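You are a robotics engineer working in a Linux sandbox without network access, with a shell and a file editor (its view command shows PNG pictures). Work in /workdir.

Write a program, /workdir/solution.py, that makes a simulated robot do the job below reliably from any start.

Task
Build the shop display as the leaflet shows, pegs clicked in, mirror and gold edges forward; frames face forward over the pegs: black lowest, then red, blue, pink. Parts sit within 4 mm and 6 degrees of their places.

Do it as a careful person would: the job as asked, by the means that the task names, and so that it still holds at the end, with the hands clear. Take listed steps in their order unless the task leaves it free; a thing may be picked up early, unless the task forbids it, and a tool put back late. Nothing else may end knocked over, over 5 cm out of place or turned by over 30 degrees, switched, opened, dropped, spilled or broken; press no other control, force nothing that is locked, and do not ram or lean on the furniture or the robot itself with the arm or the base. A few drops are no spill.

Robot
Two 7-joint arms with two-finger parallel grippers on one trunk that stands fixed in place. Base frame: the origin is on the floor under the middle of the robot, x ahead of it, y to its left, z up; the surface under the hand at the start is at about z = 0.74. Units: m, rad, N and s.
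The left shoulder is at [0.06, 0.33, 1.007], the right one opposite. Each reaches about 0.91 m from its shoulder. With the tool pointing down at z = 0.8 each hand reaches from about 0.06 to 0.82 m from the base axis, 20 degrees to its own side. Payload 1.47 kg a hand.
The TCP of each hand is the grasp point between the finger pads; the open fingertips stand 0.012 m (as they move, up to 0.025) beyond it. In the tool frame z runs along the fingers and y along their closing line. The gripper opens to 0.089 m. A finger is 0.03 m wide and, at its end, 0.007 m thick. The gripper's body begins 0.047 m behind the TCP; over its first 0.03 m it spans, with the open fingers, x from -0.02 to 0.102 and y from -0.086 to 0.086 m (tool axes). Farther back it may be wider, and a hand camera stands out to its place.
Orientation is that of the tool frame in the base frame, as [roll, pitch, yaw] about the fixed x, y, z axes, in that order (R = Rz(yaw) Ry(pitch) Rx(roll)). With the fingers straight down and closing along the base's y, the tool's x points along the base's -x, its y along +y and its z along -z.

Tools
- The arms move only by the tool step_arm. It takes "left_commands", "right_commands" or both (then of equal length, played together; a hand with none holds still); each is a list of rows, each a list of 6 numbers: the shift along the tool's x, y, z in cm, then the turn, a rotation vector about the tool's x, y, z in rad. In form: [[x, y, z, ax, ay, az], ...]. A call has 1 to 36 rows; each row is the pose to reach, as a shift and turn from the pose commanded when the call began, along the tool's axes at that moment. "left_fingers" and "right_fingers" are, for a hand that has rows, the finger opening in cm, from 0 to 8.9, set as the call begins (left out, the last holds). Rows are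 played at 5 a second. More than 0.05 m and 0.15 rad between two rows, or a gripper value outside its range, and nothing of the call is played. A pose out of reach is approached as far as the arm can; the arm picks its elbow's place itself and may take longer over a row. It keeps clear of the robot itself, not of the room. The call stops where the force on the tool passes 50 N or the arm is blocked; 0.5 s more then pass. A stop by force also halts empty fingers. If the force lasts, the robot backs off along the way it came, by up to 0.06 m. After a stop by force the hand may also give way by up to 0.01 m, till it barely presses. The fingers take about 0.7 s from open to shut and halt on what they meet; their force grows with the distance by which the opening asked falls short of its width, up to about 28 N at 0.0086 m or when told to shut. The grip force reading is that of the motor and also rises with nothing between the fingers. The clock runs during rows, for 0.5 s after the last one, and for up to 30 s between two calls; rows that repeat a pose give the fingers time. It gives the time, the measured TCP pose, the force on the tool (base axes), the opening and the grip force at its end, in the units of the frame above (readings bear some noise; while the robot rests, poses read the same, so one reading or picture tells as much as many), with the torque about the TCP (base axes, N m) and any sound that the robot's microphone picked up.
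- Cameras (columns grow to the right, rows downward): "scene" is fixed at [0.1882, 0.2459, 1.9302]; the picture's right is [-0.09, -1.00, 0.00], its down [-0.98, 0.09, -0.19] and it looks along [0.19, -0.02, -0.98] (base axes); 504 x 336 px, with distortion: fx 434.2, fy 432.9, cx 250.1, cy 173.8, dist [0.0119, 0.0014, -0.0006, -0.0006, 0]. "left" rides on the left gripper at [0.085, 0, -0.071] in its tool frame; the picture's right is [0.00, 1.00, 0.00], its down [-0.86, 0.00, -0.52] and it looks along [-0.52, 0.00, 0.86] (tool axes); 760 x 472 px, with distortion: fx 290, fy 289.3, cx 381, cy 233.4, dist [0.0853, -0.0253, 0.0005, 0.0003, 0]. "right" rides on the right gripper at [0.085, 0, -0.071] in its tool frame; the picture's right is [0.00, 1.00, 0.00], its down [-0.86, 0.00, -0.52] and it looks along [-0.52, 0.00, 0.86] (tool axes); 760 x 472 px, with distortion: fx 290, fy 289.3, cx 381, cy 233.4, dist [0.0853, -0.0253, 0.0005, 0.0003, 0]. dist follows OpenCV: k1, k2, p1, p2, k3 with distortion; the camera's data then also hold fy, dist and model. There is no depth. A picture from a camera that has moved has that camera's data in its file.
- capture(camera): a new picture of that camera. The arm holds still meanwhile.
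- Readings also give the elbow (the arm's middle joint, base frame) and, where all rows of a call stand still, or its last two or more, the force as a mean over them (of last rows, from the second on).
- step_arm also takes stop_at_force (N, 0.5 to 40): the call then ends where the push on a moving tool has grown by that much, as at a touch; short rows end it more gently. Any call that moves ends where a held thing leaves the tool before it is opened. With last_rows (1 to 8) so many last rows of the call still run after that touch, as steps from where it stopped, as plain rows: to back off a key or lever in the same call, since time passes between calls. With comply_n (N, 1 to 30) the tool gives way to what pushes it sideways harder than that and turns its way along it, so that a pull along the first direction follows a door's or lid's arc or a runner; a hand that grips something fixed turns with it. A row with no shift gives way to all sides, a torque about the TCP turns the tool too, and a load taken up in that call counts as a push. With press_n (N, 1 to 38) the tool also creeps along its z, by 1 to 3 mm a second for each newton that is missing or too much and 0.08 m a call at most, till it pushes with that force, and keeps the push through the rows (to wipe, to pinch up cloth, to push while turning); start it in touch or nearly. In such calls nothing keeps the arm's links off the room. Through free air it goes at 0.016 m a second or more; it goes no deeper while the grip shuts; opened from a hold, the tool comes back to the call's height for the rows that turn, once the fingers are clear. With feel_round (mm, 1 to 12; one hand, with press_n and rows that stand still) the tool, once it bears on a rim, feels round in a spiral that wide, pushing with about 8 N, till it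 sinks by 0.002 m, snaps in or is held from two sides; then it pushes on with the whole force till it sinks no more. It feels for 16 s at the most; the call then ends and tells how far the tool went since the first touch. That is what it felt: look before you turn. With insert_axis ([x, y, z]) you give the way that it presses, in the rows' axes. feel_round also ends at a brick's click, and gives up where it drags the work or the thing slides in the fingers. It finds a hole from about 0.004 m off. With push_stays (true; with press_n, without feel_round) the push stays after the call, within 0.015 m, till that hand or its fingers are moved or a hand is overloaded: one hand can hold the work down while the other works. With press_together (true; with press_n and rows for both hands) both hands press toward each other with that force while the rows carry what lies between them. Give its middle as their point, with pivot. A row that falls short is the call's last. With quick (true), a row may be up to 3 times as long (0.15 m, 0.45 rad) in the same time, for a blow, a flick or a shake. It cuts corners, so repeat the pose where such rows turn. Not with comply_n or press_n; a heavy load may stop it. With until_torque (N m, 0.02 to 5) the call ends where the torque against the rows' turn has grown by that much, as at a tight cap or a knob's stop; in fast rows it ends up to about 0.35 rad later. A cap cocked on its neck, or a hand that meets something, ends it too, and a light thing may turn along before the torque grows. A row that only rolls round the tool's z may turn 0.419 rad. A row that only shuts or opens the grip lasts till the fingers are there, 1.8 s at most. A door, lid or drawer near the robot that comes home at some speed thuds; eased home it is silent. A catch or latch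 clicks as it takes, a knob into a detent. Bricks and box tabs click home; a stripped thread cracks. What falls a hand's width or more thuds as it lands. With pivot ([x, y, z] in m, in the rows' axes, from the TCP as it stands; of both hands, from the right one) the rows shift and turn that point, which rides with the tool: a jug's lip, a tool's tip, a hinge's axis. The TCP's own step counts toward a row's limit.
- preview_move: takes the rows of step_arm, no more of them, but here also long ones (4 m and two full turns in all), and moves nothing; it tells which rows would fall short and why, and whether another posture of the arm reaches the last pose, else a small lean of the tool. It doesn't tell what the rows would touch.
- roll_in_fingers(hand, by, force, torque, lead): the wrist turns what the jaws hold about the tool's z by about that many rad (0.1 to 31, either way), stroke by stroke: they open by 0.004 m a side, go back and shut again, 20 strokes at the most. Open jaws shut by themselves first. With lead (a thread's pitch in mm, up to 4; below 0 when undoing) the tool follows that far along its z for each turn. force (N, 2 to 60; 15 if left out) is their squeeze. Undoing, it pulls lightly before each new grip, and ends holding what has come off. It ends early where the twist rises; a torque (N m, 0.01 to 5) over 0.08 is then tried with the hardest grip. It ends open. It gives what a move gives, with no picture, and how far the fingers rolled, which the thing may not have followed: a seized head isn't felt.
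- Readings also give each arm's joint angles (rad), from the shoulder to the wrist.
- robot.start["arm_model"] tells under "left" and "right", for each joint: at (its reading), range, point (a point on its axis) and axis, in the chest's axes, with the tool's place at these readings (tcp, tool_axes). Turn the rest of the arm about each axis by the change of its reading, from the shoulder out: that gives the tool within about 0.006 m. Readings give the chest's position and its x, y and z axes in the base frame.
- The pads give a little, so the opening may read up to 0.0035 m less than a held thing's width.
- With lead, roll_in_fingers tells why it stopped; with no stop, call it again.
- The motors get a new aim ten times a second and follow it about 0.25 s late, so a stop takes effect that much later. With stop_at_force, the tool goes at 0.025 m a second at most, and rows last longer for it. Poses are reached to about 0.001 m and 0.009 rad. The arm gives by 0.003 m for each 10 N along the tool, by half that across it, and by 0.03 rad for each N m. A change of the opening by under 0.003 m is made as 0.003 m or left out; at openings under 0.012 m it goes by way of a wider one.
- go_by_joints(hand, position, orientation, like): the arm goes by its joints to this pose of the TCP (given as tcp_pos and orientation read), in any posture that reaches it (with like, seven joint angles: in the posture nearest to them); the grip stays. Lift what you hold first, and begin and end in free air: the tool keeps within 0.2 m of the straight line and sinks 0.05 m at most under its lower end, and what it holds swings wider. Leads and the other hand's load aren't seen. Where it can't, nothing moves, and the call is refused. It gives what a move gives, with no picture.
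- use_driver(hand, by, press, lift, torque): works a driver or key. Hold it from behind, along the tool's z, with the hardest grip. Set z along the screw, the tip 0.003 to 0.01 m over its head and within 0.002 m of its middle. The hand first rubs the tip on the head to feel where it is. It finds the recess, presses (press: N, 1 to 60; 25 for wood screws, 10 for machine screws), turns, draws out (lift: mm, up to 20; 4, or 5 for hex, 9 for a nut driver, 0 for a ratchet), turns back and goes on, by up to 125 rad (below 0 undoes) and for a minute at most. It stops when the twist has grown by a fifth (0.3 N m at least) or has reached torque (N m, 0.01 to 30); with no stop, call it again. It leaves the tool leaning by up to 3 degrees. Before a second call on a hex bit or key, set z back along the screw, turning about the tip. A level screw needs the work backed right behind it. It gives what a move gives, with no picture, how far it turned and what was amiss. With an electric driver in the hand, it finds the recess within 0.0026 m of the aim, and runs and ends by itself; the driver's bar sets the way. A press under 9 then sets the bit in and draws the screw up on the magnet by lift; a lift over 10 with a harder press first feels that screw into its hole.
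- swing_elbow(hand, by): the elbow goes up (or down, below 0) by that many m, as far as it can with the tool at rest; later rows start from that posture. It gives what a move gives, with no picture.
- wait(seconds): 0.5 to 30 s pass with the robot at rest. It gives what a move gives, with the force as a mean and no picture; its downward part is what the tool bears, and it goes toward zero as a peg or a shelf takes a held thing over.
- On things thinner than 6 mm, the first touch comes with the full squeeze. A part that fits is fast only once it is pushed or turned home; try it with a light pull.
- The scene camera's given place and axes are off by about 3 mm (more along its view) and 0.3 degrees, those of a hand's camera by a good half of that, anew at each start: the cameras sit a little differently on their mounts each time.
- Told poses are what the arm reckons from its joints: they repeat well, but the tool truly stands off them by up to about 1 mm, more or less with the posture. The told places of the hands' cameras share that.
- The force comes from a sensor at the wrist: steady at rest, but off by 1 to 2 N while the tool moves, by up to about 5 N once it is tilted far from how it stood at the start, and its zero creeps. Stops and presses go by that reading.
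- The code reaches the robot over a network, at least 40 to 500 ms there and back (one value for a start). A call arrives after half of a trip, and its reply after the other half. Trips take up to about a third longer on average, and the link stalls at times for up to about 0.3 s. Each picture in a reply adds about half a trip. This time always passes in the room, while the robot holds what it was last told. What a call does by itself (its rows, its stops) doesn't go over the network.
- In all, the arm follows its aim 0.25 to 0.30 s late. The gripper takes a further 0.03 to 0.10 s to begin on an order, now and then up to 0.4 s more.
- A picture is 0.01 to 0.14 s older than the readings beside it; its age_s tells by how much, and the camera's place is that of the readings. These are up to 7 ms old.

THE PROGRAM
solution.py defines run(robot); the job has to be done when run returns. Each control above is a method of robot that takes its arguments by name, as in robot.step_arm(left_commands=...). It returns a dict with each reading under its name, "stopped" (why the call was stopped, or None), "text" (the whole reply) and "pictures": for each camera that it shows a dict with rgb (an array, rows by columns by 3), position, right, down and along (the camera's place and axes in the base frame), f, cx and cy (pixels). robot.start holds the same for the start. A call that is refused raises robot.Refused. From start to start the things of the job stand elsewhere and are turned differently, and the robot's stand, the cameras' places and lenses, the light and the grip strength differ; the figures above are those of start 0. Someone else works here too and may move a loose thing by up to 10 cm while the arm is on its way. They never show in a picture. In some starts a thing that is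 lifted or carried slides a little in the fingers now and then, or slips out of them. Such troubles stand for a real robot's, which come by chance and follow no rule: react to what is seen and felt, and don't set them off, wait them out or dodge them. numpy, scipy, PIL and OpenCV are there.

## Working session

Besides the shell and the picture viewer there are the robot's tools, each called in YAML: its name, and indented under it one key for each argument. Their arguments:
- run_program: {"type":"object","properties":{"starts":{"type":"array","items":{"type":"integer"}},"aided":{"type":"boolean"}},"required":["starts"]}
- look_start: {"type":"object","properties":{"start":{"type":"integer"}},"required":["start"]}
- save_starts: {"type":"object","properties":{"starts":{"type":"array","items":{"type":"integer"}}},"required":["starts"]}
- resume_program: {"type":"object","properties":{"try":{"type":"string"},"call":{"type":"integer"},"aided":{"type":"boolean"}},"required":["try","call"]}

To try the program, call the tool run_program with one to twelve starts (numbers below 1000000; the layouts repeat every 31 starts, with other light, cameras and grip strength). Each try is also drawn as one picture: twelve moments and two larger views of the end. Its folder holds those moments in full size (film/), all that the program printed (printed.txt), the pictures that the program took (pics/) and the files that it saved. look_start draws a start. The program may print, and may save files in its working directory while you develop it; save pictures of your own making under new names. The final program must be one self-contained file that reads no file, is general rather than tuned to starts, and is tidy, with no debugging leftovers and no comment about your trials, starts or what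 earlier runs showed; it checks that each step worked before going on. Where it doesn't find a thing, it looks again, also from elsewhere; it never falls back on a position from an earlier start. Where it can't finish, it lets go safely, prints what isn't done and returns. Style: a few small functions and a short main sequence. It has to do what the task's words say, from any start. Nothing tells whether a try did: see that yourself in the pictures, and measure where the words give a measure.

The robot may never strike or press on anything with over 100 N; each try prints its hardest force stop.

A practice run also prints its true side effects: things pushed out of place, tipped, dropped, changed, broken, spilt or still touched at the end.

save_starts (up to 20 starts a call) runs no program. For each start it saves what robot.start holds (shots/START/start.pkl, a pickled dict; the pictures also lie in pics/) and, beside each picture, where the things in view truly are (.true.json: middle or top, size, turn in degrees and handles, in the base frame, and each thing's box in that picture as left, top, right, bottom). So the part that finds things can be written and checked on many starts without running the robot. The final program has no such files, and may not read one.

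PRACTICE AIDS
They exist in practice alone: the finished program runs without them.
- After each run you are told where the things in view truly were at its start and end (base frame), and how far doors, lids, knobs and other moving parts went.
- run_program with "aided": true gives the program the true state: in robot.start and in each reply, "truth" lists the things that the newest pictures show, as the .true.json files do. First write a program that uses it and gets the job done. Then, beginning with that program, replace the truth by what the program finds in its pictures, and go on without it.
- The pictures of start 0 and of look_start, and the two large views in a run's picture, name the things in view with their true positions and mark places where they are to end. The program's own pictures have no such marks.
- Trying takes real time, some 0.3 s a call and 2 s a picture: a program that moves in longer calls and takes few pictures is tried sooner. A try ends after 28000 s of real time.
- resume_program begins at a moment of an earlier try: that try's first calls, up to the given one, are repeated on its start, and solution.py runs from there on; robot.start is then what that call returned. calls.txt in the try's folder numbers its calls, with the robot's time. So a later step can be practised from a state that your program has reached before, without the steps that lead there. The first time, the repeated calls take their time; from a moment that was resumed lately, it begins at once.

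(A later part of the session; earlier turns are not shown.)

```bash
cd /workdir && cat src/h_run.py
```

```text
# ---------------------------------------------------------------- the job

def spots_for(bench, arm):
    """Where a hand could put what it holds: back where it came from, on clear spots as it can rest, or else just as it is held."""
    thing, grasp, around = arm.held, np.zeros(1, GRASP), bench.boxes(arm.held)
    grasp['tool'], grasp['leaving'] = inverse(arm.grip), moved(swept_hand(arm.width, arm.width + RELEASE), inverse(arm.grip))
    if thing.origin is not None and np.isfinite(hold_costs([arm], thing.origin[None], grasp, False, around)):
        yield thing.origin
    for resting in (*thing.kind.resting, lowered(thing)):
        fall = np.clip(TABLE + MM - corners(moved(grasp['leaving'][0], resting))[..., 2].min(), 0, 0.012)
        spots = free_spots(bench, thing, raised(resting, fall), around, 200)
        if len(spots):
            awkward = 10 * length(spots[:, :2, 3] - (0.45, 0)) - 50 * clearance(moved(thing.kind.hull, spots), around, 0.07)
            points = place(spots, thing.kind.shape.corners)
            awkward += 100 * np.maximum(0, 0.05 + points[..., 2] - TABLE - within(bench.outline, points)).max(1)
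            yield from (spots[spot] for spot, in cheapest(hold_costs([arm], spots, grasp, False, around).ravel() + awkward, 3))


def empty_hands(bench):
    """Puts down whatever the hands still hold, the lower one first; where there is no spot for it, straight below."""
    for arm in (arm for arm in sorted(bench.arms, key=lambda arm: arm.pose[2, 3]) if arm.held):
        for spot in itertools.islice(spots_for(bench, arm), 5):
            with contextlib.suppress(Trouble):
                put_down(bench, arm, spot)
            if not arm.held:
                break
        else:
            with contextlib.suppress(Trouble):
                arm.held.lost = arm.held.fallen = True
                arm.creep([lowered(arm.held) @ inverse(arm.grip)], 0.005, 4)
                let_go(arm)


def attempt(step, bench, *arguments):
    """Runs a step. If it goes wrong, tells so and frees the hands."""
    try:
        step(bench, *arguments)
    except Trouble as trouble:
        print(trouble)
        empty_hands(bench)


def find_lost(bench, kind=None):
    """Seeks the plinth and the parts that have gone out of sight; after a failed search only those that are needed."""
    for thing in [bench.plinth, *bench.loose()]:
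        if thing.lost and thing.missing < (4 if thing is bench.plinth or bench.loose(kind)[0] is thing else 1):
            attempt(seek, bench, thing)


def outlook(bench, thing):
    """The seat that a part will go to, the site of the display by then, and what will stand round the part."""
    seat = next(seat for seat in bench.seats if seat.kind is thing.kind and not seat.thing)
    site = bench.plinth.pose if bench.site is None else bench.site
    used = {each.kind for each in bench.seats[:bench.seats.index(seat)]} - {seat.kind}
    gone = [each.thing for each in bench.built()] + [each for each in bench.loose() if each.kind in used]
    return seat, site, joined([bench.boxes(thing, *gone), display_before(bench, seat, site)])


def set_aside(bench, thing, keep_out):
    """Moves a part to a spot from where it can go to its seat later. Tells whether there is a way to."""
    seat, site, later = outlook(bench, thing)
    plan = plan_aside(bench, thing, pick_costs(bench, thing, bench.boxes(thing)), Seating(bench, seat, site, later), joined([later, keep_out]))
    if plan.first:
        pick(bench, thing, plan.first)
        put_down(bench, plan.first.arm, plan.spot)
    return bool(plan.first)


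def put_in_the_clear(bench, thing, hold):
    pick(bench, thing, hold)
    thing.origin = None
    empty_hands(bench)
    thing.lost = True


def take_past(bench, thing, neighbour):
    """Has one hand hold a neighbour up while the other puts a part in the clear. Tells whether there is a way to."""
    costs = pick_costs(bench, neighbour, bench.boxes(neighbour))[..., None] + pick_costs(bench, thing, bench.boxes(thing, neighbour))[::-1, None]
    for hand, first, second in cheapest(costs, 1):
        pick(bench, neighbour, Hold(bench.arms[hand], neighbour.kind.grasps[first]))
        bench.park(bench.arms[hand])
        put_in_the_clear(bench, thing, Hold(bench.arms[1 - hand], thing.kind.grasps[second]))
        return True
    return False


def blockers(bench, thing):
    """The smallest groups of neighbours without which the hands could get at a part."""
    neighbours = sorted(bench.loose(), key=lambda other: length(other.centre() - thing.centre()))[1:6]
    for count in range(3):
        groups = [group for group in itertools.combinations(neighbours, count) if np.isfinite(pick_costs(bench, thing, bench.boxes(thing, *group))).any()]
        if groups:
            return groups
    return []


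def unblock(bench, thing):
    """Gets a neighbour out of the way that keeps the hands from a part. Tells whether there is a way to."""
    groups, keep_out = blockers(bench, thing), moved(box('grey', 70, 70, 70), pose(thing.centre()))
    return (any(set_aside(bench, other, keep_out) for other in dict.fromkeys(itertools.chain(*groups)))
            or any(take_past(bench, thing, *group) for group in groups if len(group) == 1))


def lift_out(bench, thing):
    """Takes a part by any grasp that fits where it lies, and puts it down in the clear. Tells whether there is a way to."""
    from_above = thing.kind.grasps[(thing.pose @ thing.kind.grasps['entry'])[:, 2, 2] < 0.1]
    grasps = varied(RANDOM.choice(from_above, 12000), thing.kind.shape)
    for hand, _, grasp in cheapest(hold_costs(bench.arms, thing.pose[None], grasps, True, bench.boxes(thing)), 1):
        put_in_the_clear(bench, thing, Hold(bench.arms[hand], grasps[grasp]))
        return True
    return False


def dislodge(bench, thing):
    """Frees a part that no plan leads from, by the remedy that has been tried least."""
    for remedy in sorted((unblock, drag, lift_out) if thing.on_rails() else (unblock, lift_out, drag), key=thing.remedies.count):
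        thing.remedies.append(remedy)
        if remedy(bench, thing):
            return
    thing.lost = True
    raise Trouble(f'the hands can not get at the {thing.kind.name}')


def make_room(bench):
    """Puts aside the parts that the display would run into on the way to its site, or would shut in as it grows."""
    way = joined([] if bench.site is None else [swept_plinth(bench, bench.site)])
    for thing in bench.loose():
        if not thing.lost and thing.kind.shape not in (PANEL, MIRROR):
            later = pick_costs(bench, thing, outlook(bench, thing)[2]).min()
            now = pick_costs(bench, thing, bench.boxes(thing)).min() if later > 4 else later
            if math.isinf(now) and math.isinf(later):
                attempt(unblock, bench, thing)
            elif later > now + 4 or clearance(thing.boxes()[None], way)[0] < 0.012:
                attempt(set_aside, bench, thing, way)


def prepare(bench):
    """Makes room for the display and, once its side panels stand, draws it nearer if it is too far away."""
    for _ in range(7):
        find_lost(bench)
        bench.site, before = choose_site(bench), {thing: thing.pose for thing in [bench.plinth, *bench.loose()]}
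        make_room(bench)
        if all(thing.pose is was and (thing.missing or not thing.lost) for thing, was in before.items()):
            if bench.site is None or not bench.seats[2].thing:
                return
            attempt(draw_display, bench)
    bench.site = None


def bring(bench, seat):
    """Takes a part to its seat, or a step nearer to it."""
    things = [thing for thing in bench.loose(seat.kind) if not thing.lost]
    if not things:
        return
    seating = Seating(bench, seat, bench.plinth.pose, bench.boxes(*things))
    plans = ((thing, best_plan(bench, thing, seating)) for thing in sorted(things, key=lambda thing: not thing.fallen))
    thing, plan = next(((thing, plan) for thing, plan in plans if plan.first or thing.fallen and len(thing.remedies) < 5), (things[0], Plan()))
    if not plan.first:
        return dislodge(bench, thing)
    pick(bench, thing, plan.first)
    if plan.spot is not None:
        return put_down(bench, plan.first.arm, plan.spot)
    if plan.second:
        hand_over(bench, plan)
    hold = plan.second or plan.first
    clicks = hold.arm.clicks
    shun(bench, seat, hold)
    where = insert(bench, hold.arm, seat, plan.twin)
    if thing.kind.shape is PEG and (hold.arm.clicks > clicks or click_in(hold.arm, place(where, 21 * MM * Z))):
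        return bench.enter(seat, thing)
    confirm(bench, seat, thing, [bench.look(hold.arm)])
    seat.clicked = thing.kind.shape is not PEG


def fill(bench, seat):
    """Gets a part of the right kind into a seat, in as many goes as that takes."""
    for _ in range(16):
        if not seat.thing and not any(arm.held for arm in bench.arms):
            find_lost(bench, seat.kind)
            attempt(bring, bench, seat)
    if not seat.thing:
        raise Trouble(f'no {seat.kind.name} could be put in its place')


def inspect(bench):
    """Looks the display over, and puts right those of its free parts that have been upset."""
    free = [seat for seat in bench.seats if not any(seat in other.on for other in bench.seats)]
    views = look_round(bench, place(bench.plinth.pose, np.array([seat.at[:3, 3] for seat in free])), 0.3, 3)
    for seat in free:
        attempt(confirm, bench, seat, seat.thing, views)
    for seat in free:
        fill(bench, seat)


def build(bench):
    views = overview(bench)
    survey(bench, views)
    if any(thing.lost for thing in bench.things):
        survey(bench, views + overview(bench))
    for seat in bench.seats[1:]:
        if seat in bench.seats[1:4:2]:
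            prepare(bench)
        fill(bench, seat)
    inspect(bench)


def run(robot):
    cv2.setNumThreads(1)
    bench = Bench(robot)
    attempt(build, bench)
    for arm in bench.arms:
        attempt(Bench.park, bench, arm)
    missing = [seat.kind.name for seat in bench.seats if not (seat.thing and seat.clicked)]
    print('not done: ' + ', '.join(missing) if missing else 'the display is built')
```

```bash
cd /workdir && cat src/d_parts.py
```

```text
# ---------------------------------------------------------------- how each part is held and where it goes

GRASP = np.dtype([('tool', float, (4, 4)), ('entry', float, (4, 4)), ('at', float, 3), ('width', float), ('opening', float),
                  ('cost', float), ('taking', BOX, 15), ('leaving', BOX, 15), ('made_up', bool)])
RELEASE = 7 * MM


def swept_hand(width, opening):
    """The room that the gripper needs to go from one opening to the other."""
    hand = joined([gripper(opening), gripper(width)[:2]])
    hand['half'][6:-2] += 2 * MM
    return hand


def pinches(at, across, down, width, depth, cost=0, tilts=(0, 22, -22, 45, -45, 62, -62), lean=(0, 0, 0), spare=12, aside=0):
    """Grasps about a point of a part (mm, degrees): the pads close across it and reach so deep beyond it.

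    Each tilt turns the tool about its closing line. With a lean, the fingers come round the part askew, and
    the part turns to them as they close. They open so much wider than the part, and stand so far aside along it.
    """
    at, width, depth, opening = np.multiply(at, MM), width * MM, depth * MM, min(width + spare, 88) * MM
    grasps = []
    for tilt, side in itertools.product(np.radians(tilts), (1, -1)):
        sin, cos, back = abs(math.sin(tilt)) + 1e-9, math.cos(tilt), np.cross(across, down) * (1 if tilt >= 0 else -1)
        along, edge = cos * down - sin * back, cos * back + sin * down
        corner = at + depth * down + back * (min(depth * cos / sin, 0.03 * cos) - min(depth * sin / cos, 0.03 * sin)) / 2
        corner += aside * MM * np.cross(across, down)
        tool = pose_of(np.cross(side * across, along), side * across, along, corner - 0.015 * edge - tip_of(width) * along)
        entry = turn_about(at, np.radians(lean)) @ tool
        grasps.append((tool, entry, at, width, opening, cost + tilt ** 2 + length(np.radians(lean)) * 5,
                       moved(swept_hand(width, opening), entry), moved(swept_hand(width, width + RELEASE), tool), False))
    return np.array(grasps, GRASP)


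def panel_grasps():
    faces = [pinches(at, X, -Z, 5, depth, cost) for at, depth, cost in (
        ((0, 20, 78), 22, 0), ((0, 20, 80), 12, 0.5), ((0, 64, 100), 20, 1), ((0, -14, 54), 14, 1.5))]
    edges = [pinches(at, across, way * X, width, 1.3, cost, (0, 25, -25, 45, -45)) for way in (1, -1)
             for at, across, width, cost in (((0, -36, 33.5), Z, 67, 1), ((0, 100, 140), Y, 22, 4), ((0, -86, 19.5), Z, 39, 5))]
    return faces + edges


def shelf_grasps():
    deep = [pinches((x, 0, 2.5), Y, way * Z, 48, 9, abs(x) / 50, spare=14) for way in (1, -1) for x in (0, 28, -28, 68, -68)]
    flat = [pinches((x, 0, 2.5), Y, way * Z, 48, 1.3, 2 + abs(x) / 50, (0, 25, -25, 45, -45)) for way in (1, -1) for x in (0, 45, -45)]
    leaning = [pinches((0, 0, 2.5), Y, way * Z, 48, 6, 0.5, (0, 22, -22), (lean, 0, 0), 16) for way in (1, -1) for lean in (10, -10)]
    faces = [pinches((x, -14 * way, 2.5), Z, way * Y, 5, 10, 3, (0, 45, -45)) for way in (1, -1) for x in (0, 55, -55)]
    return deep + flat + leaning + faces


def peg_grasps():
    sides = (X, Y, unit(X + Y), unit(X - Y))
    upright = [pinches((0, 0, 15), across, -Z, 13, depth, cost, (0,)) for across in sides for depth, cost in ((7.5, 0), (5.5, 1))]
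    by_stem = [pinches((0, 0, -6.4), X, -Y, 13, 5.2, 0, (0,)), *(pinches((0, 0, 5), across, Z, 13, 3.6, 1, (0,)) for across in sides)]
    lying = [pinches((0, 0, 11), across, -Y, width, 5.2, cost, (0, 25, -25, 45, -45, 60, -60), (0, lean, 0), 16)
             for across, width, cost in ((X, 13, 0), (Z, 21, 1)) for lean in (0, 22, -22)]
    askew = [(X, 13, lean, 16 + abs(lean) / 8) for lean in range(-60, 61, 12)] + [(Z, 21, lean, 14) for lean in (0, 11, -11, 22, -22)]
    slants = [(0, aside) for aside in (0, 4, 8, 11)] + [(tilt, aside) for tilt in (14, 26) for aside in (0, 4, -4, 8, -8)]
    slants += [(tilt, aside) for tilt in (38, 50) for aside in (0, 2, -2, 4, -4)]
    in_a_gap = [pinches((0, 0, 11), across, -Y, width, 5.2, 2 + abs(aside) / 10, (way * tilt,), (0, lean, 0), spare, way * aside)
                for across, width, lean, spare in askew for tilt, aside in slants for way in (1, -1)]
    return upright + by_stem + lying + in_a_gap


def mirror_grasps():
    faces = [pinches((x, 0, 88), Y, -Z, 4, 14, abs(x) / 60) for x in (0, 40, -40)]
    ends = [pinches((72 * way, 0, 70), Y, -way * X, 4, 12, 2, (0, 22, -22, 40, -40)) for way in (1, -1)]
    rim = [(x, z, down) for x in (0, 40, -40, 72, -72) for z, down in ((93, -Z), (7, Z))]
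    rim += [(83 * way, z, -way * X) for way in (1, -1) for z in (18, 50, 82)]
    shallow = [pinches((x, 0, z), Y, down, 4, 9, 4) for x, z, down in rim]
    tab = [pinches((0, -way, 117), X, way * Y, 60, depth, 6 - depth, (0,)) for way in (1, -1) for depth in (4, 2.1, 1.4, 0.7)]
    far = [pinches((0, -2 * way, 108.4), X, way * Y, 60, 3, 7, (25, -25, 40, -40)) for way in (1, -1)]
    return faces + ends + shallow + tab + far


def sign_grasps(long, thick, high):
    faces = [pinches((x * long, 0, high - below), Y, -Z, thick, depth, abs(x) + cost)
             for x in (0, 0.3, -0.3) for below, depth, cost in ((10, high - 24, 0), (4, 3, 1.5))]
    leaning = [pinches((x * long, 0, high - 12), Y, -Z, thick, 8, abs(x), (0, 30, -30), (lean, 0, 0), 14 + 0.35 * abs(lean))
               for x in (0, 0.3, -0.3) for lean in (25, -25, 45, -45) if thick > 10]
    edges = [pinches((x * long, 0, high / 2), Z, way * Y, high, thick / 2 - 1.2, 1 + abs(x), (0, 25, -25, 45, -45))
             for x in (0, 0.3, -0.3) for way in (1, -1)]
    return faces + leaning + edges + [pinches((0.3 * way * long, 0, 8), Y, Z, thick, 6, 2, (0, 45, -45)) for way in (1, -1)]


def unyielding(grasps):
    """The same leaning grasps for a part that stays askew between the pads."""
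    grasps['tool'], grasps['leaving'] = grasps['entry'], grasps['taking']
    return grasps


def frame_grasps():
    top = [pinches((x, y, 30), Y, -Z, width, depth, cost, spare=10)
           for x, y, width, depth, cost in ((32, 5.5, 19, 16, 0.3), (0, 7, 24, 8, 1), (-36, 9.5, 28, 14, 1))]
    end = [pinches((x, 4, 24), Y, -Z, width, 10, cost, tilts, spare=11)
           for x, width, cost, tilts in ((54, 15.5, -1, (-35, -50, -65)), (64, 13.5, -0.5, (-62, -68, -75)))]
    leaning = [pinches((x, y, 28), Y, -Z, width, 8, 1, (0, 30, -30), (lean, 0, 0), 12 + 0.35 * abs(lean))
               for x, y, width in ((36, 5, 18), (-36, 9.5, 28)) for lean in (25, -25, 45, -45)]
    leaning += [pinches((x, -2.5, 23.3), Z, Y, 45.7, 4, 2, (0, 25, -25, 45, -45), (20, 0, 0)) for x in (34.4, -34.4)]
    flat = [pinches((x, y, 23.3), Z, way * Y, 45.7, depth, 2, (0, 25, -25, 45, -45))
            for x in (34.4, -34.4) for way, y, depth in ((-1, -3, 0.6), (1, -2.5, 5))]
    foot = [pinches((x, -2, 5), Y, Z, 5, 6, 2, (0, 25, -25), (lean, 0, 0), 16) for x in (28, -28) for lean in (0, -25)]
    return top + end + [unyielding(grasps) for grasps in leaning] + flat + foot


def varied(grasps, shape):
    """These grasps shifted, tilted and leant at random, as far as the open fingers still come round the part."""
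    count, tip = len(grasps), 0.018 * Z
    slides, leans = (RANDOM.normal(size=(count, 6)) * RANDOM.random((count, 1)) * spread
                     for spread in ((0.1 * shape.size, 0, MM, 0, 0.3, 0), (0, 2 * MM, 0, 0.15, 0, 0.15)))
    slide, lean = (pose(tip + steps[:, :3], steps[:, 3:]) @ pose(-tip) for steps in (slides, leans))
    for name, boxes, motion in (('entry', 'taking', slide @ lean), ('tool', 'leaving', slide)):
        grasps[boxes]['pose'] = (grasps[name] @ motion @ inverse(grasps[name]))[:, None] @ grasps[boxes]['pose']
        grasps[name] = grasps[name] @ motion
    grasps['cost'], grasps['made_up'] = grasps['cost'] + 10 * length(leans[:, 3:]), True
    pads = np.array([box('black', 10, width / 2 / MM, tip_of(width) / MM - np.array([15, 2.5])) for width in grasps['width']])
    pads['pose'] = grasps['tool'][:, None] @ pads['pose']
    return grasps[(clearance(pads, shape.boxes) < 0) & (clearance(grasps['taking'][:, :-2], shape.boxes) > 1.5 * MM)]


@dataclass(eq=False)
class Kind:
    """A sort of thing: its shape, how it can lie, how it is held, and how it goes into its seat."""
    name: str
    shape: Shape
    lies: tuple = ((0, 0, 0),)  # The turns (degrees) in which it rests on the bench; it is put aside in the first.
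    twins: tuple = ((0, 0, 0),)  # The turns that leave it as it is.
    grasps: list = ()
    depth: float = 0  # How far it sinks into or over what takes it (mm).
    sidestep: float = 0  # How far in front of its seat it comes down (mm).
    drop: float = 0  # How far above its seat it is let go, for want of room for the fingers (mm).
    blank: tuple = ()  # Spans along x and z of a patch of its face that has print only when it is upside down (mm).
    push: float = 12  # The force to feel it home with; none for what is only set down.
    wobble: float = 0.008  # How much it may stand askew between the pads.

    def __post_init__(self):
        turns = pose(turn=np.radians(self.lies))
        self.resting = pose(np.outer(TABLE - place(turns, self.shape.corners)[..., 2].min(1), Z)) @ turns
        self.twins = np.array([turn_about(self.shape.centre, turn) for turn in np.radians(self.twins)])
        self.face = np.eye(3)[np.ptp(self.shape.corners, axis=0).argmin()]
        self.hull = box('grey', *np.c_[self.shape.corners.min(0), self.shape.corners.max(0)] / MM)
        grasps = np.concatenate([np.zeros(0, GRASP), *self.grasps])
        self.grasps = grasps[clearance(grasps['taking'][:, :-2], self.shape.boxes) > 2 * MM] if len(grasps) else grasps

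    def nearest_rest(self, where):
        return np.argmax(self.resting[:, 2, :3] @ where[2, :3])


FLAT, TWO_SIDED = ((90, 0, 0), (-90, 0, 0)), ((0, 0, 0), (0, 0, 180))
FRAME_LIES = [(turn, 0, 0) for turn in (0, 90, -75, -110, -147)]
KINDS = {kind.name: kind for kind in (
    Kind('plinth', PLINTH),
    Kind('side panel', PANEL, ((0, 90, 0), (0, -90, 0)), grasps=panel_grasps(), depth=12),
    Kind('shelf', SHELF, ((0, 0, 0), (0, 180, 0)), grasps=shelf_grasps(), depth=5, sidestep=4),
    Kind('peg', PEG, (FLAT[0], (180, 0, 0)), [(0, 0, turn) for turn in range(0, 360, 30)], peg_grasps(), depth=5, push=5),
    Kind('mirror', MIRROR, FLAT, grasps=mirror_grasps(), depth=34),
    Kind('header', HEADER, ((0, 0, 0), *FLAT), TWO_SIDED, sign_grasps(150, 12, 40), depth=12, blank=((-31, -25), (13, 27)), push=8),
    Kind('name plate', PLATE, FLAT, TWO_SIDED, sign_grasps(100, 4, 34), depth=6, drop=4, blank=((-38, 38), (12, 16)), push=8),
    *(Kind(f'{paint} frame', shape, FRAME_LIES, grasps=frame_grasps(), depth=16, push=0, wobble=0.08)
      for paint, shape in FRAMES.items()))}


@dataclass(eq=False)
class Thing:
    kind: Kind
    pose: np.ndarray
    lost: bool = False
    fallen: bool = False
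    missing: int = 0  # How many searches for it have failed in a row.

    def __post_init__(self):
        self.origin, self.shunned, self.remedies = self.pose, np.zeros((2, len(self.kind.grasps))), []

    def boxes(self):
        return moved(self.kind.shape.boxes, self.pose)

    def centre(self):
        return place(self.pose, self.kind.shape.centre)

    def on_rails(self):
        return self.kind.shape is SHELF and not self.fallen


@dataclass(eq=False)
class Seat:
    """A place in the display, in the plinth's frame, with the seats that bear it and the thing that is in it."""
    kind: Kind
    at: np.ndarray
    on: list
    thing: Thing = None
    clicked: bool = True

    def __post_init__(self):
        self.shunned = np.zeros((2, len(self.kind.grasps)))
        self.leeway = 1 if self.kind.push else 0.8  # The misfit that passes; it grows a little with each check.


def leaflet_seats():
    """The plinth's seat and then all others in the order of the leaflet."""
    def seat(name, at, *on):
        return Seat(KINDS[name], pose(np.multiply(at, MM)), list(on))

    plinth = seat('plinth', (0, 0, 0))
    panels = [seat('side panel', (x, 9, 8), plinth) for x in (78, -78)]
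    shelves = [seat('shelf', (0, 50 * k - 77, 42 + 28 * k), *panels) for k in range(4)]
    pegs = [seat('peg', (0, 50 * k - 88, 42 + 28 * k), shelves[k]) for k in range(4)]
    mirror = seat('mirror', (0, 109, 124), *panels)
    signs = [seat('header', (0, 109, 224), mirror), seat('name plate', (0, -116, 10), plinth)]
    frames = [seat(f'{paint} frame', (0, 50 * k - 86.3, 47 + 28 * k), shelves[k], pegs[k]) for k, paint in enumerate(FRAMES)]
    return [plinth, *panels, *shelves, *pegs, mirror, *signs, *frames]
```

```bash
cd /workdir && cp src_037/d_parts.py src/ && cat src/e_bench.py
```

```text
# ---------------------------------------------------------------- keeping track of the bench

BASES = moved(cylinder('white', 112, (0, 1100)), pose([(0.06, 0.33, 0), (0.06, -0.33, 0)])).ravel()
SEEN = 0.3  # The share of its edges from which a thing counts as seen.
STOCK = (  # Things that are looked for together, each with its place in the group (mm).
    [(KINDS['plinth'], (0, 0, 0))],
    [(Kind('mirror rack', MIRROR_RACK), (0, 0, 0)), (KINDS['mirror'], (0, 0, 4)), (KINDS['name plate'], (0, -72, 6))],
    [(Kind('panel rack', PANEL_RACK), (0, 0, 0)), *((KINDS['side panel'], (x, 0, 4)) for x in (-24, 24))],
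    [(Kind('rails', RAILS), (0, 0, 0)), *((KINDS['shelf'], (0, 78 * k - 117, 12)) for k in range(4))],
    [(Kind('leaflet', LEAFLET), (0, 0, 0))],
    [(Kind('carton', CARTON), (0, 0, 0))],
    [(Kind('dish', DISH, grasps=[pinches((0, 0, 10), across, -Z, 50, 6) for across in (X, Y)]), (0, 0, 0))])
SINGLES = ['header', *(f'{paint} frame' for paint in FRAMES), *['peg'] * 4]
IN_RACK = {'header': pose((0, 0, TABLE + 6 * MM)), 'peg': pose((0, 0, TABLE + 12 * MM))}


@functools.cache
def shape_of(*seats):
    return Shape(*(moved(seat.kind.shape.boxes, seat.at) for seat in seats))


class Bench:
    """The arms, the things as they were last seen, and the seats of the display."""

    def __init__(self, robot):
        self.arms = [Arm(robot, side) for side in ('left', 'right')]
        self.seats, self.things, self.outline, self.site = leaflet_seats(), [], None, None

    @property
    def plinth(self):
        return self.seats[0].thing

    @property
    def dish(self):
        return next(thing for thing in self.things if thing.kind.shape is DISH)

    def other(self, arm):
        return self.arms[arm is self.arms[0]]

    def built(self):
        return [seat for seat in self.seats if seat.thing]

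    def parts(self):
        return [thing for thing in self.things if any(thing.kind is seat.kind for seat in self.seats[1:])]

    def loose(self, kind=None):
        """The parts that are not in the display yet, of one kind or of all; those in sight and near come first."""
        seated = [seat.thing for seat in self.seats]
        things = [thing for thing in self.parts() if thing not in seated and kind in (None, thing.kind)]
        return sorted(things, key=lambda thing: (thing.lost, thing.pose[0, 3]))

    def boxes(self, *without):
        return joined(thing.boxes() for thing in self.things if thing not in without and not thing.missing)

    def obstacles(self, arm):
        return joined([TOP, BASES, self.boxes(*(each.held for each in self.arms)), self.other(arm).boxes()])

    def sighted(self, thing):
        """The shape by which a thing is seen, and the boxes of all else. The plinth is seen with what is built on it."""
        if thing is not self.plinth:
            return thing.kind.shape, self.boxes(thing)
        firm = [seat for seat in self.built() if seat.kind.push]
        return shape_of(*firm), self.boxes(*(seat.thing for seat in firm))

    def note(self, thing, where):
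        thing.pose, thing.lost, thing.missing = where, False, 0
        if thing is self.plinth:
            for seat in self.built():
                seat.thing.pose = where @ seat.at
        else:
            thing.pose = max(where, lowered(thing), key=lambda each: each[2, 3])

    def enter(self, seat, thing):
        seat.thing, thing.pose, thing.lost = thing, self.plinth.pose @ seat.at, False

    def look(self, arm):
        other = self.other(arm)
        return arm.view(arm.picture(), arm.pose, [moved(gripper(other.width), other.pose)])

    def move(self, arm, goal, opening=None):
        """Takes a hand to a pose in free air. Its fingers narrow on the way, but widen only there."""
        change, path = 0 if opening is None else opening - arm.width, arm.route(goal, self.obstacles(arm))
        if path is None:
            raise NoWay(f'the {arm.side} hand found no way')
        if not arm.follow(path, opening if change < -MM else None):
            self.other(arm).heed(arm.robot.wait(seconds=0.5))
            self.other(arm).settle()
            raise NoWay(f'the {arm.side} hand was stopped on its way')
        if change > MM:
            arm.set_fingers(opening)

    def park(self, arm, rises=3):
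        """Takes an arm out of the way and puts its posture right. While it finds no way, it rises and straightens."""
        try:
            if not arm.parked():
                self.move(arm, arm.rest())
        except NoWay:
            if not rises:
                raise
            self.move(arm, raised(arm.aim, max(0.05, 1.05 - arm.aim[2, 3])))
            arm.straighten(self.obstacles(arm))
            self.park(arm, rises - 1)
        if arm.astray() > 0.5:
            arm.straighten(self.obstacles(arm))

    def travel(self, arm, goal, opening=None):
        """Moves a hand with the other one out of its way; if need be, from high above the goal or from its place of rest."""
        other = self.other(arm)
        try:
            if not other.held:
                self.park(other)
        except NoWay:
            self.park(arm)
            self.park(other)
        if arm.astray() > 1:
            arm.straighten(self.obstacles(arm))
        with contextlib.suppress(NoWay):
            return self.move(arm, goal, opening)
        with contextlib.suppress(NoWay):
            self.move(arm, raised(goal, max(0.08, 1.08 - goal[2, 3])), opening)
            arm.straighten(self.obstacles(arm))
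            return self.move(arm, goal, opening)
        self.park(arm)
        self.move(arm, goal, opening)


def overview(bench):
    """Views of the whole bench from high above it, by each empty hand; later ones are taken from other places."""
    views, first = [], bench.outline is None
    for arm, inner, outer in zip(bench.arms[::-1], (-0.03, 0.25), (-0.28, 0.55)):
        shots = []
        for x, y, outward in () if arm.held else ((0.42, outer, 0.4), (0.66, outer, 0.65), (0.66, inner, 0.65), (0.42, inner, 0.4)):
            aside = 0 if first else RANDOM.uniform(-0.12, 0.12)
            with contextlib.suppress(NoWay):
                bench.travel(arm, pointing_down(x, y + aside, 1.1, outward), 0.089)
                shots.append((arm.picture(), arm.pose))
        if first:
            arm.calibrate([picture for picture, _ in shots])
        views += [arm.view(*shot) for shot in shots]
    return views


def levelled(shape, where, rest, level=TABLE):
    """The pose nearest to this one in which a shape rests in this way on a top at this height."""
    up, drop = where[:3, :3] @ rest[2, :3], level - TABLE + (place(rest, shape.centre) - place(where, shape.centre))[2]
    return nudged(where, shape.centre, np.r_[drop * Z, unit(np.cross(up, Z)) * math.acos(min(1, up[2]))])


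def untwisted(shape, where):
    """Of the poses of a peg that look the same, the one with its y axis up or to the left."""
    aim = (Z if abs(where[2, 2]) < 0.9 else Y) @ where[:3, :3]
    return where @ pose(turn=math.atan2(aim[0], aim[1]) * -Z) if shape is PEG else where


def settled(bench, thing, where):
    """The pose in which a thing lies exactly on the top below it, if it nearly does."""
    kind, where, centre = thing.kind, untwisted(thing.kind.shape, where), place(where, thing.kind.shape.centre)
    level = centre[2] - cast(centre, -Z[None], joined([TOP, bench.boxes(thing, *bench.loose())]))[0][0]
    flat = levelled(kind.shape, where, kind.resting[kind.nearest_rest(where)], max(level, TABLE))
    rise = (place(flat, kind.shape.centre) - centre)[2]
    return flat if offset(flat, where)[1] < 0.15 + 4.5 * MM / kind.shape.size and -10 * MM < rise < 5 * MM else where


def survey(bench, views):
    """Finds all things; those that don't show are marked as lost, to be looked for again."""
    bench.outline, bench.things = bench_outline(views), []

    def search(shape, resting, area):
        play = Play(shape.size / 20, 0.2, MM, 0.004)
        found = find(shape, views, bench.boxes(), resting[None], play, lambda points: within(area, points) > 0.005)
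        return replace(found, pose=levelled(shape, found.pose, resting))

    groups, best = {}, {}
    for enough in (0.6, 0.6, 0.5, SEEN, -1):
        for group in (group for group in STOCK if group[0][0].name not in groups):
            name, places = group[0][0].name, [pose(np.multiply(at, MM)) for _, at in group]
            boxes = joined(moved(kind.shape.boxes, at) for (kind, _), at in zip(group, places))
            found = search(Shape(boxes[boxes['paint'] != 'groove']), pose(TABLE * Z), bench.outline)
            found = best[name] = max(found, best.get(name, found), key=lambda each: each.worth)
            if found.share * min(1, found.matched / 40) > enough:
                things = [Thing(kind, found.pose @ at, enough < 0) for (kind, _), at in zip(group, places)]
                groups[name], bench.things = things[0], bench.things + things
    bench.seats[0].thing, rack = groups['plinth'], groups['mirror rack']
    for name in SINGLES:
        thing, area = Thing(KINDS[name], None), cv2.convexHull(corners(rack.boxes())[0, :, :2].astype('f4'))[:, 0]
        found = search(thing.kind.shape, thing.kind.resting[0], bench.outline)
        if name in IN_RACK:
            racked = search(thing.kind.shape, IN_RACK[name], area)
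            found = racked if racked.share > SEEN and racked.worth > 0.5 * found.worth else found
        thing.pose, thing.lost = settled(bench, thing, found.pose), found.share < SEEN
        bench.things.append(thing)


def level_play(shape):
    return Play(3 * MM, 6 * MM / shape.size, 0.25 * MM, 0.3 * MM / shape.size)


def track(bench, thing, views, far=0.006, enough=SEEN):
    """Measures a thing again near its last place. It is lost if the views should show it there and don't."""
    shape, others = bench.sighted(thing)
    starts = [settled(bench, thing, thing.pose) if thing is bench.plinth else thing.pose]
    starts += [turned_round(shape, thing.pose)] * (thing.kind.name in SINGLES)
    found = refit(shape, views, others, starts, level_play(shape), Play(far, (0.028 / shape.size) ** 2 + far, 0, 0))
    if found.share > enough:
        bench.note(thing, untwisted(shape, found.pose))
    elif found.expected > 8 + 100 * shape.size:
        thing.lost = True


def track_held(bench, arm, aside=None):
    """Measures how the held thing sits between the pads, where it may have slid, and gives the views.

    The other hand looks at it from aside as well if that is asked for or, unless it is declined, in doubt.
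    It doesn't for a peg, which the fingers hide.
    """
    thing, views = arm.held, [bench.look(arm)]
    shape, wobble, others, expected = thing.kind.shape, thing.kind.wobble, bench.boxes(thing), arm.pose @ arm.grip
    slack = min(2.5 * MM, shape.size / 20)
    firm, free, roam = (Play(shift, turn, wobble * 0.04, wobble, arm.pose[:3, 1])
                        for shift, turn in ((0.3 * MM, 0.002), (slack, 0.015), (7 * MM, 0.05)))
    stayed, slid = (fit(shape, views, others, expected, play) for play in (firm, free))
    found = slid if slid.share > stayed.share + 0.04 else stayed
    apart, angle = offset(found.pose, expected, shape.centre)
    doubt = found.share < 1.5 * SEEN or apart > 1.3 * slack or angle > 0.08
    if shape is not PEG and (aside or aside is None and doubt):
        with contextlib.suppress(Trouble):
            views.append(look_at(bench, place(expected, shape.corners), 0.15 + shape.size / 2, views))
            found = refit(shape, views, others, [expected], replace(free, turn=0.04), roam)
            for roll in (0.2, -0.2, 0.4, -0.4, 0.6, -0.6) if found.share < 1.2 * SEEN else ():
                askew = refit(shape, views, others, [expected @ turn_about(shape.centre, roll * X)], replace(free, turn=0.04), roam)
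                found = askew if askew.worth > 1.4 * found.worth else found
            bench.park(bench.other(arm))
    if found.share > SEEN:
        thing.pose, arm.grip = found.pose, inverse(arm.pose) @ found.pose
    return views


def look_at(bench, points, distance, earlier):
    """A view of these points from a side that shows them and that the earlier views were not taken from."""
    centre, count, choices = points.mean(0), 300, []
    points = RANDOM.permutation(points)[:24]
    sizes, axes = np.linalg.svd(points - centre)[1:]
    faces = unit(1 / (sizes + MM))[:, None] * axes
    turns = random_turns(count, 0.75)
    sights = np.outer(distance + 0.14 * RANDOM.random(count) ** 3, unit(Z - 0.15 * Y))
    for arm in (arm for arm in bench.arms if not arm.held):
        other = bench.other(arm)
        obstacles = joined([TOP, BASES, bench.boxes(), *[other.boxes()] * bool(other.held)])
        tools = pose(centre - place(turns @ arm.mount, sights[:, None])[:, 0]) @ turns
        (joints, reached), eyes = arm.chain.solve(tools), place(tools, arm.mount[:3, 3])
        reached &= (clearance(arm.bodies(joints), obstacles) > 0.029) & (tools[:, 0, 3] > 0.24)
        for tool, angles, eye, cost in zip(tools[reached], joints[reached], eyes[reached], strain(joints[reached])):
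            way, far = unit(eye - centre), length(eye - centre)
            hidden = cast(eye, points - eye, obstacles)[0] < 1 - 0.025 / far
            hidden = np.mean(hidden | (cast(eye, points - eye, moved(gripper(other.width), other.pose))[0] < bool(other.held)))
            alike = sum(max(0, 0.9 - length(way - unit(view.camera[:3, 3] - centre))) for view in earlier)
            cost += 0.4 * (np.abs(angles - arm.joints).max() + 3 * arm.parked()) + 3 * far / distance
            choices.append((cost + 6 * hidden + 5 * alike + 2 * abs(way[2] - 0.8) - 4 * length(faces @ way), arm, tool))
    for _, arm, tool in sorted(choices, key=lambda choice: choice[0])[:4]:
        with contextlib.suppress(NoWay):
            bench.travel(arm, tool)
            return bench.look(arm)
    raise Trouble('no place to look from')


def look_round(bench, points, distance, count=2):
    views = []
    for _ in range(count):
        views.append(look_at(bench, points, distance, views))
    return views


def bearers(boxes):
    """The bench and those of these boxes that are wide enough for something to lie on."""
    return joined([TOP, boxes[np.where(np.abs(boxes['pose'][:, 2, :3]) < 0.5, boxes['half'], 1).min(1) > 5 * MM]])


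def tumbled(kind, tops):
    """Ways in which a dropped thing may lie on these boxes: flat, or askew against something."""
    count = 600
    askew = RANDOM.random((count, 1)) < 0.4
    poses = pose(turn=RANDOM.normal(size=(count, 3)) * 0.5 * askew) @ RANDOM.choice(np.r_[kind.resting, [np.eye(4)]], count)
    levels = np.where(RANDOM.random(count) < 0.5, TABLE, RANDOM.choice(corners(tops)[..., 2].max(1), count))
    return pose(np.outer(levels - place(poses, kind.shape.corners)[..., 2].min(1), Z)) @ poses


def face_pairs(shape, where, pairs, views, others):
    """For each view of a flat part's face: how much that is its front, and its colours at those pairs of points that show."""
    for view in views:
        eye = view.camera[:3, 3]
        front = unit(place(where, shape.centre) - eye) @ where[:3, 1]
        points = place(where if front > 0 else turned_round(shape, where), pairs)
        pixels, free = view.project(points)[0], cast(eye, points.reshape(-1, 3) - eye, joined([others, view.robot_boxes]))[0] > 0.98
        shown = (free.reshape(-1, 2) & (sample(view.valid, pixels) > 0)).all(1)
        if abs(front) > 0.3 and shown.mean() > 0.6:
            yield front, sample(view.rgb, pixels)[shown].astype(float)


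def right_way_up(kind, where, views, others):
    """The pose of a sign or that pose upside down, whichever has less print on the sign's blank patch."""
    across, up = (grid.ravel() for grid in np.meshgrid(*(np.linspace(*span, 16) * MM for span in kind.blank)))
    patch, over = np.c_[across, np.full_like(up, kind.shape.corners[:, 1].min()), up], turned_over(kind.shape, np.eye(4))
    faces = face_pairs(kind.shape, where, np.stack([patch, place(over, patch)], 1), views, others)
    return where @ over if sum(abs(front) * colours.min(2).std(0) @ (1, -1) for front, colours in faces) > 0 else where


def glass_side(where, views, others):
    """The pose of the mirror or that pose turned round, going by whether the rim of the glass shows on the face in view."""
    rim = MIRROR.edges[MIRROR.edges['paint'] == 'glass']
    pairs, against = rim['at'][:, None] + rim['out'][:, None] * np.outer((-3 * MM, 3 * MM), (1, 0, 1)), 0
    for front, colours in face_pairs(MIRROR, where, pairs, views, others):
        contrast = length(colours[:, 0] - colours[:, 1]) / length(colours[:, 1] + 10)
        against += front * (0.055 - min(0.12, np.percentile(contrast, 30)))
    return turned_round(MIRROR, where) if against > 0.01 else where


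def shelf_side(where, view, others):
    """The pose of a shelf or that pose turned over, going by the bevel that widens its slots on the underside."""
    eye, step, widths = view.camera[:3, 3], 0.2, []
    top = (eye - where[:3, 3]) @ where[:3, 2] > 0
    for x in (-78, 78):
        lines = np.array([[(x + step * k, y, 5 * top) for k in range(-40, 41)] for y in range(-6, 7, 3)])
        points = place(where, lines * MM)
        pixels, free = view.project(points)[0], cast(eye, points.reshape(-1, 3) - eye, joined([others, view.robot_boxes]))[0] > 0.98
        grey, coarse = sample(view.rgb, pixels).mean((0, 2)), step / length(pixels[2, 41] - pixels[2, 40])
        darker, lighter = sorted((grey[:12].mean(), grey[-12:].mean()))
        if free.all() and sample(view.valid, pixels).all() and coarse < 0.45 and darker > 0.95 * lighter:
            widths.append(step * np.sum(grey < 0.93 * darker) - 1.5 * coarse)
    wrong = widths and (np.mean(widths) > 6.6 if top else np.mean(widths) < 6.25)
    return turned_over(SHELF, where) if wrong else where


def measure(bench, thing, guess, views):
    """The fit of a part that may lie anyhow. It is taken to lie flat on something unless the views speak against that."""
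    kind, shape, others = thing.kind, thing.kind.shape, bench.boxes(thing)
    if shape is SHELF and guess[2, 2] * thing.pose[2, 2] < 0:
        guess = turned_over(shape, guess)
    play, roam = Play(4 * MM, 8 * MM / shape.size, 6 * MM, 6 * MM / shape.size), Play(6 * MM, (0.028 / shape.size) ** 2, 3 * MM, 0.1)
    found = refit(shape, views, others, [guess, turned_round(shape, guess)], play, roam)
    where, tops = untwisted(shape, found.pose), bearers(others)
    found.pose = where
    for level in corners(tops[clearance(tops[:, None], moved(kind.hull, where)) < 0.008])[..., 2].max(1):
        flat = levelled(shape, where, kind.resting[kind.nearest_rest(where)], level)
        if np.less(offset(flat, where, shape.centre), (0.009, 0.12 + 1.5 * roam.turn)).all():
            flat = refit(shape, views, others, [flat, turned_round(shape, flat)], level_play(shape), replace(roam, lift=0, tilt=0))
            found = replace(flat, pose=untwisted(shape, flat.pose)) if flat.worth > 0.8 * found.worth else found
    if kind.blank:
        found.pose = right_way_up(kind, found.pose, views, others)
    if shape is MIRROR:
        found.pose = glass_side(found.pose, views, others)
    return found


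def search_round(bench, thing, views, radius, wrong):
    """The best fit of a lost thing so near its last place, as it stood or else tumbled, but not at the wrong places."""
    (shape, others), last = bench.sighted(thing), thing.centre()
    tops = bearers(others)
    tops = tops[clearance(tops[:, None], moved(box('grey', 0, 0, 1000), pose(last)), radius) < radius]

    def inside(points):
        gaps = clearance(moved(box('grey', 0, 0, 0), pose(points)), joined([TOP, others]), shape.size / 2)
        apart = length(points[:, None] - np.reshape(wrong, (-1, 3))).min(1, initial=1)
        near = (length((points - last)[:, :2]) < radius) & (within(bench.outline, points) > 0)
        return near & (apart > 0.02) & (gaps > -2 * MM) & (gaps < shape.size / 2.01)

    level, free = Play(shape.size / 20, 0.2, MM, 0.004), Play(shape.size / 20, 0.2, 0.005, 0.3)
    fits = [fit(shape, views, others, thing.pose, level), find(shape, views, others, thing.pose[None], level, inside)]
    if thing is not bench.plinth:
        landed = raised(lowered(thing), 1 - cast(np.r_[last[:2], TABLE + 1], -Z[None], tops)[0][0])
        fits += [refit(shape, views, others, [landed], free, Play(spread, 0.3, 6 * MM, 0.3)) for spread in (0.01, 0.025)]
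        fits += [find(shape, views, others, tumbled(thing.kind, tops), free, inside) for _ in range(3)]
        fits += [find(shape, views, others, None, Play(0.02, 0.4, 0.02, 0.4), inside) for _ in range(5)]
    return max(fits, key=lambda found: found.worth * inside(place(found.pose[None], shape.centre))[0])


def pin_down(bench, thing, views, radius, wrong):
    """Searches the views for a lost thing and makes sure of it from nearby. Tells whether it is found."""
    shape, others = bench.sighted(thing)
    for _ in range(2):
        guess = search_round(bench, thing, views, radius, wrong)
        if guess.share < 0.6 * SEEN:
            break
        near = look_round(bench, place(guess.pose, shape.corners), 0.15 + shape.size / 2)
        found = fit(shape, near, others, guess.pose, level_play(shape)) if thing is bench.plinth else measure(bench, thing, guess.pose, near)
        if found.share > 1.2 * SEEN:
            bench.note(thing, found.pose)
            return True
        views = views + near
        wrong += [place(guess.pose, shape.centre)] * bool(found.share < 0.6 * SEEN)
    return False


def seek(bench, thing):
    """Looks for a lost thing round its last place, and then all over the bench."""
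    ground, wrong = np.r_[thing.centre()[:2], TABLE + 0.02] + SIGNS * (0.05, 0.05, 0), []
    for radius in (0.16, 2, 0.3, 2):
        with contextlib.suppress(Trouble):
            views = overview(bench) if radius > 1 else look_round(bench, ground, 0.2 + radius * 0.7)
            if pin_down(bench, thing, views, radius, wrong):
                return
    thing.missing += 1
    raise Trouble(f'the {thing.kind.name} is nowhere to be seen')
```

```bash
cd /workdir && cat dev/resume.py; cat dev/build.sh; grep -n "DISH\|^PEG\|^RACK\|^PLINTH" -A2 src/a_geometry.py src/b_vision.py | head -60; grep -n "def creep" -A22 src/c_arms.py; grep -n "def settle" -A8 src/c_arms.py
```

```text
# python dev/resume.py RUN CALL NAME LAST_SEAT : dev build that goes on from a logged bench state
import sys,pickle,base64,subprocess,os
sys.path.insert(0,'/workdir/dev'); A=sys.argv[1:]; sys.argv=['x']
from rp import *
r=Run(A[0]); e=[e for e in r.ev if e['kind']=='state' and e['call']<=int(A[1]) and e['name']==A[2]][-1]
st=pickle.load(open(f"/workdir/shots/{A[0].split('_')[1]}/start.pkl",'rb'))
for p in st['pictures'].values(): p.pop('rgb')
st={k:v for k,v in st.items() if k!='truth'}
def plain(x):
    if isinstance(x,np.ndarray): return x.tolist()
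    if isinstance(x,np.generic): return x.item()
    if isinstance(x,dict): return {k:plain(v) for k,v in x.items()}
    if isinstance(x,(list,tuple)): return [plain(v) for v in x]
    return x
subprocess.run(['/workdir/dev/build.sh','1850'])
open('/workdir/solution.py','a').write(f'''
_ST, _E = {plain(st)!r}, {plain(e)!r}
def _run(robot):
    cv2.setNumThreads(1)
    class R:
        start = _ST
    B = Bench(R); B.outline = np.array(_E['outline'], 'f4'); kinds = {{**KINDS, **{{k.name: k for g in STOCK for k, _ in g}}}}
    for n, p, l, f, k in _E['things']:
        B.things.append(Thing(kinds[n], np.array(p), l, f))
        if k is not None: B.seats[k].thing = B.things[-1]
    for a, (aim, q, w, m, g) in zip(B.arms, _E['arms']):
        a.robot = robot; a.read(robot.start); a.aim = np.array(aim); a.mount = np.array(m); a.gains = np.array(g); a.idle = a.load
    for seat in B.seats[1:{A[3]}+1]: fill(B, seat)
    for a in B.arms: attempt(Bench.park, B, a)
    print([(s.kind.name, bool(s.thing), s.clicked) for s in B.seats[1:{A[3]}+1]])
''')
#!/bin/bash
# build.sh [limit]  -> dev build ; build.sh final -> final build
cd /workdir
if [ "$1" = final ]; then cat src/*.py > solution.py; else
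{ cat src/*.py; echo; echo "_LIMIT, _ONLY, _DROPS = ${1:-2500}, [$2], [$3]"; echo "_WRAP = '$(cat dev/wrap.txt)'"; cat dev/trace.py; } > solution.py; fi
python -m py_compile solution.py && wc -l solution.py
src/a_geometry.py:184:PLINTH = Shape(box('wood', 98, 128, (0, 17.5)), box('shade', 50.3, (-118.3, -113.7), (17.5, 17.6)),
src/a_geometry.py-185-               *(box('shade', (x - 2.8, x + 2.8), (-102.3, 120.3), (17.5, 17.6)) for x in (-78, 78)),
src/a_geometry.py-186-               *(box('wood', span, 128, (17.5, 20)) for span in ((-98, -90), (90, 98))),
--
src/a_geometry.py:192:PEG = Shape(cylinder('gold', 3, (0, 5)), cylinder('gold', 6.5, (5, 17), 12), cylinder('gold', 5, (16.8, 20.8)))
src/a_geometry.py-193-MIRROR = Shape(box('white', 90, 2, (0, 100)), box('white', 30, 2, (100, 112)), box('glass', 71, (-2.1, -2), (16, 94)))
src/a_geometry.py-194-HEADER = Shape(box('teal', 75, 6, (0, 40)))
--
src/a_geometry.py:203:DISH = Shape(box('purple', 25, 25, (0, 15)))
src/a_geometry.py-204-CARTON = Shape(box('card', 80, 55, (0, 90)))
src/a_geometry.py-205-LEAFLET = Shape(moved(box('white', 212, (0, 4), (0, 300)), pose(turn=-0.496 * X)))
192:    def creep(self, goals, step, force):
193-        """Goes slowly from goal to goal, counting from the measured pose, and tells whether it has met that force."""
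194-        return self.play(self.through(goals @ inverse(self.pose) @ self.aim, step), stop_at_force=force)
195-
196-    def follow(self, path, opening):
197-        """Goes along a route and tells whether it got to the end. If it didn't, it goes back a little the way it came."""
198-        path = np.r_[self.through(path[:1], 0.04), path[1:]]
199-        trail, stopped = np.r_[[self.aim], path], self.play(path, opening)
200-        if stopped:
201-            done = sum(offset(trail, self.pose) * np.array([[1], [0.3]])).argmin()
202-            self.play(self.through(trail[max(done - 1, 0)::-1][:4], 0.045))
203-        self.settle()
204-        return not stopped
205-
206-    def set_fingers(self, opening):
207-        self.play(np.array([self.aim] * 2), opening)
208-
209-    def bear(self, force, rounds):
210-        """Presses down with a force, and with none sideways, until that is reached, something clicks or gives way."""
211-        clicks, axes, start = self.clicks, self.aim[:3, :3], self.pose
212-        for _ in range(rounds):
213-            excess = (self.load - self.idle)[0] - force * Z
214-            if length(excess) > 1.5 + 0.1 * force and self.clicks == clicks and offset(self.pose, start)[0] < 4 * MM:
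180:    def settle(self):
181-        """In free air: takes the load as idle, and the measured pose as the aim where the two have come apart."""
182-        apart, angle = offset(self.pose, self.aim)
183-        self.idle = self.load
184-        self.aim = self.pose if angle > 0.012 else pose((self.pose - self.aim)[:3, 3] * (apart > 2 * MM)) @ self.aim
185-
186-    def through(self, goals, step):
187-        return np.concatenate([straight(a, b, step) for a, b in zip([self.aim, *goals], goals)])
188-
```

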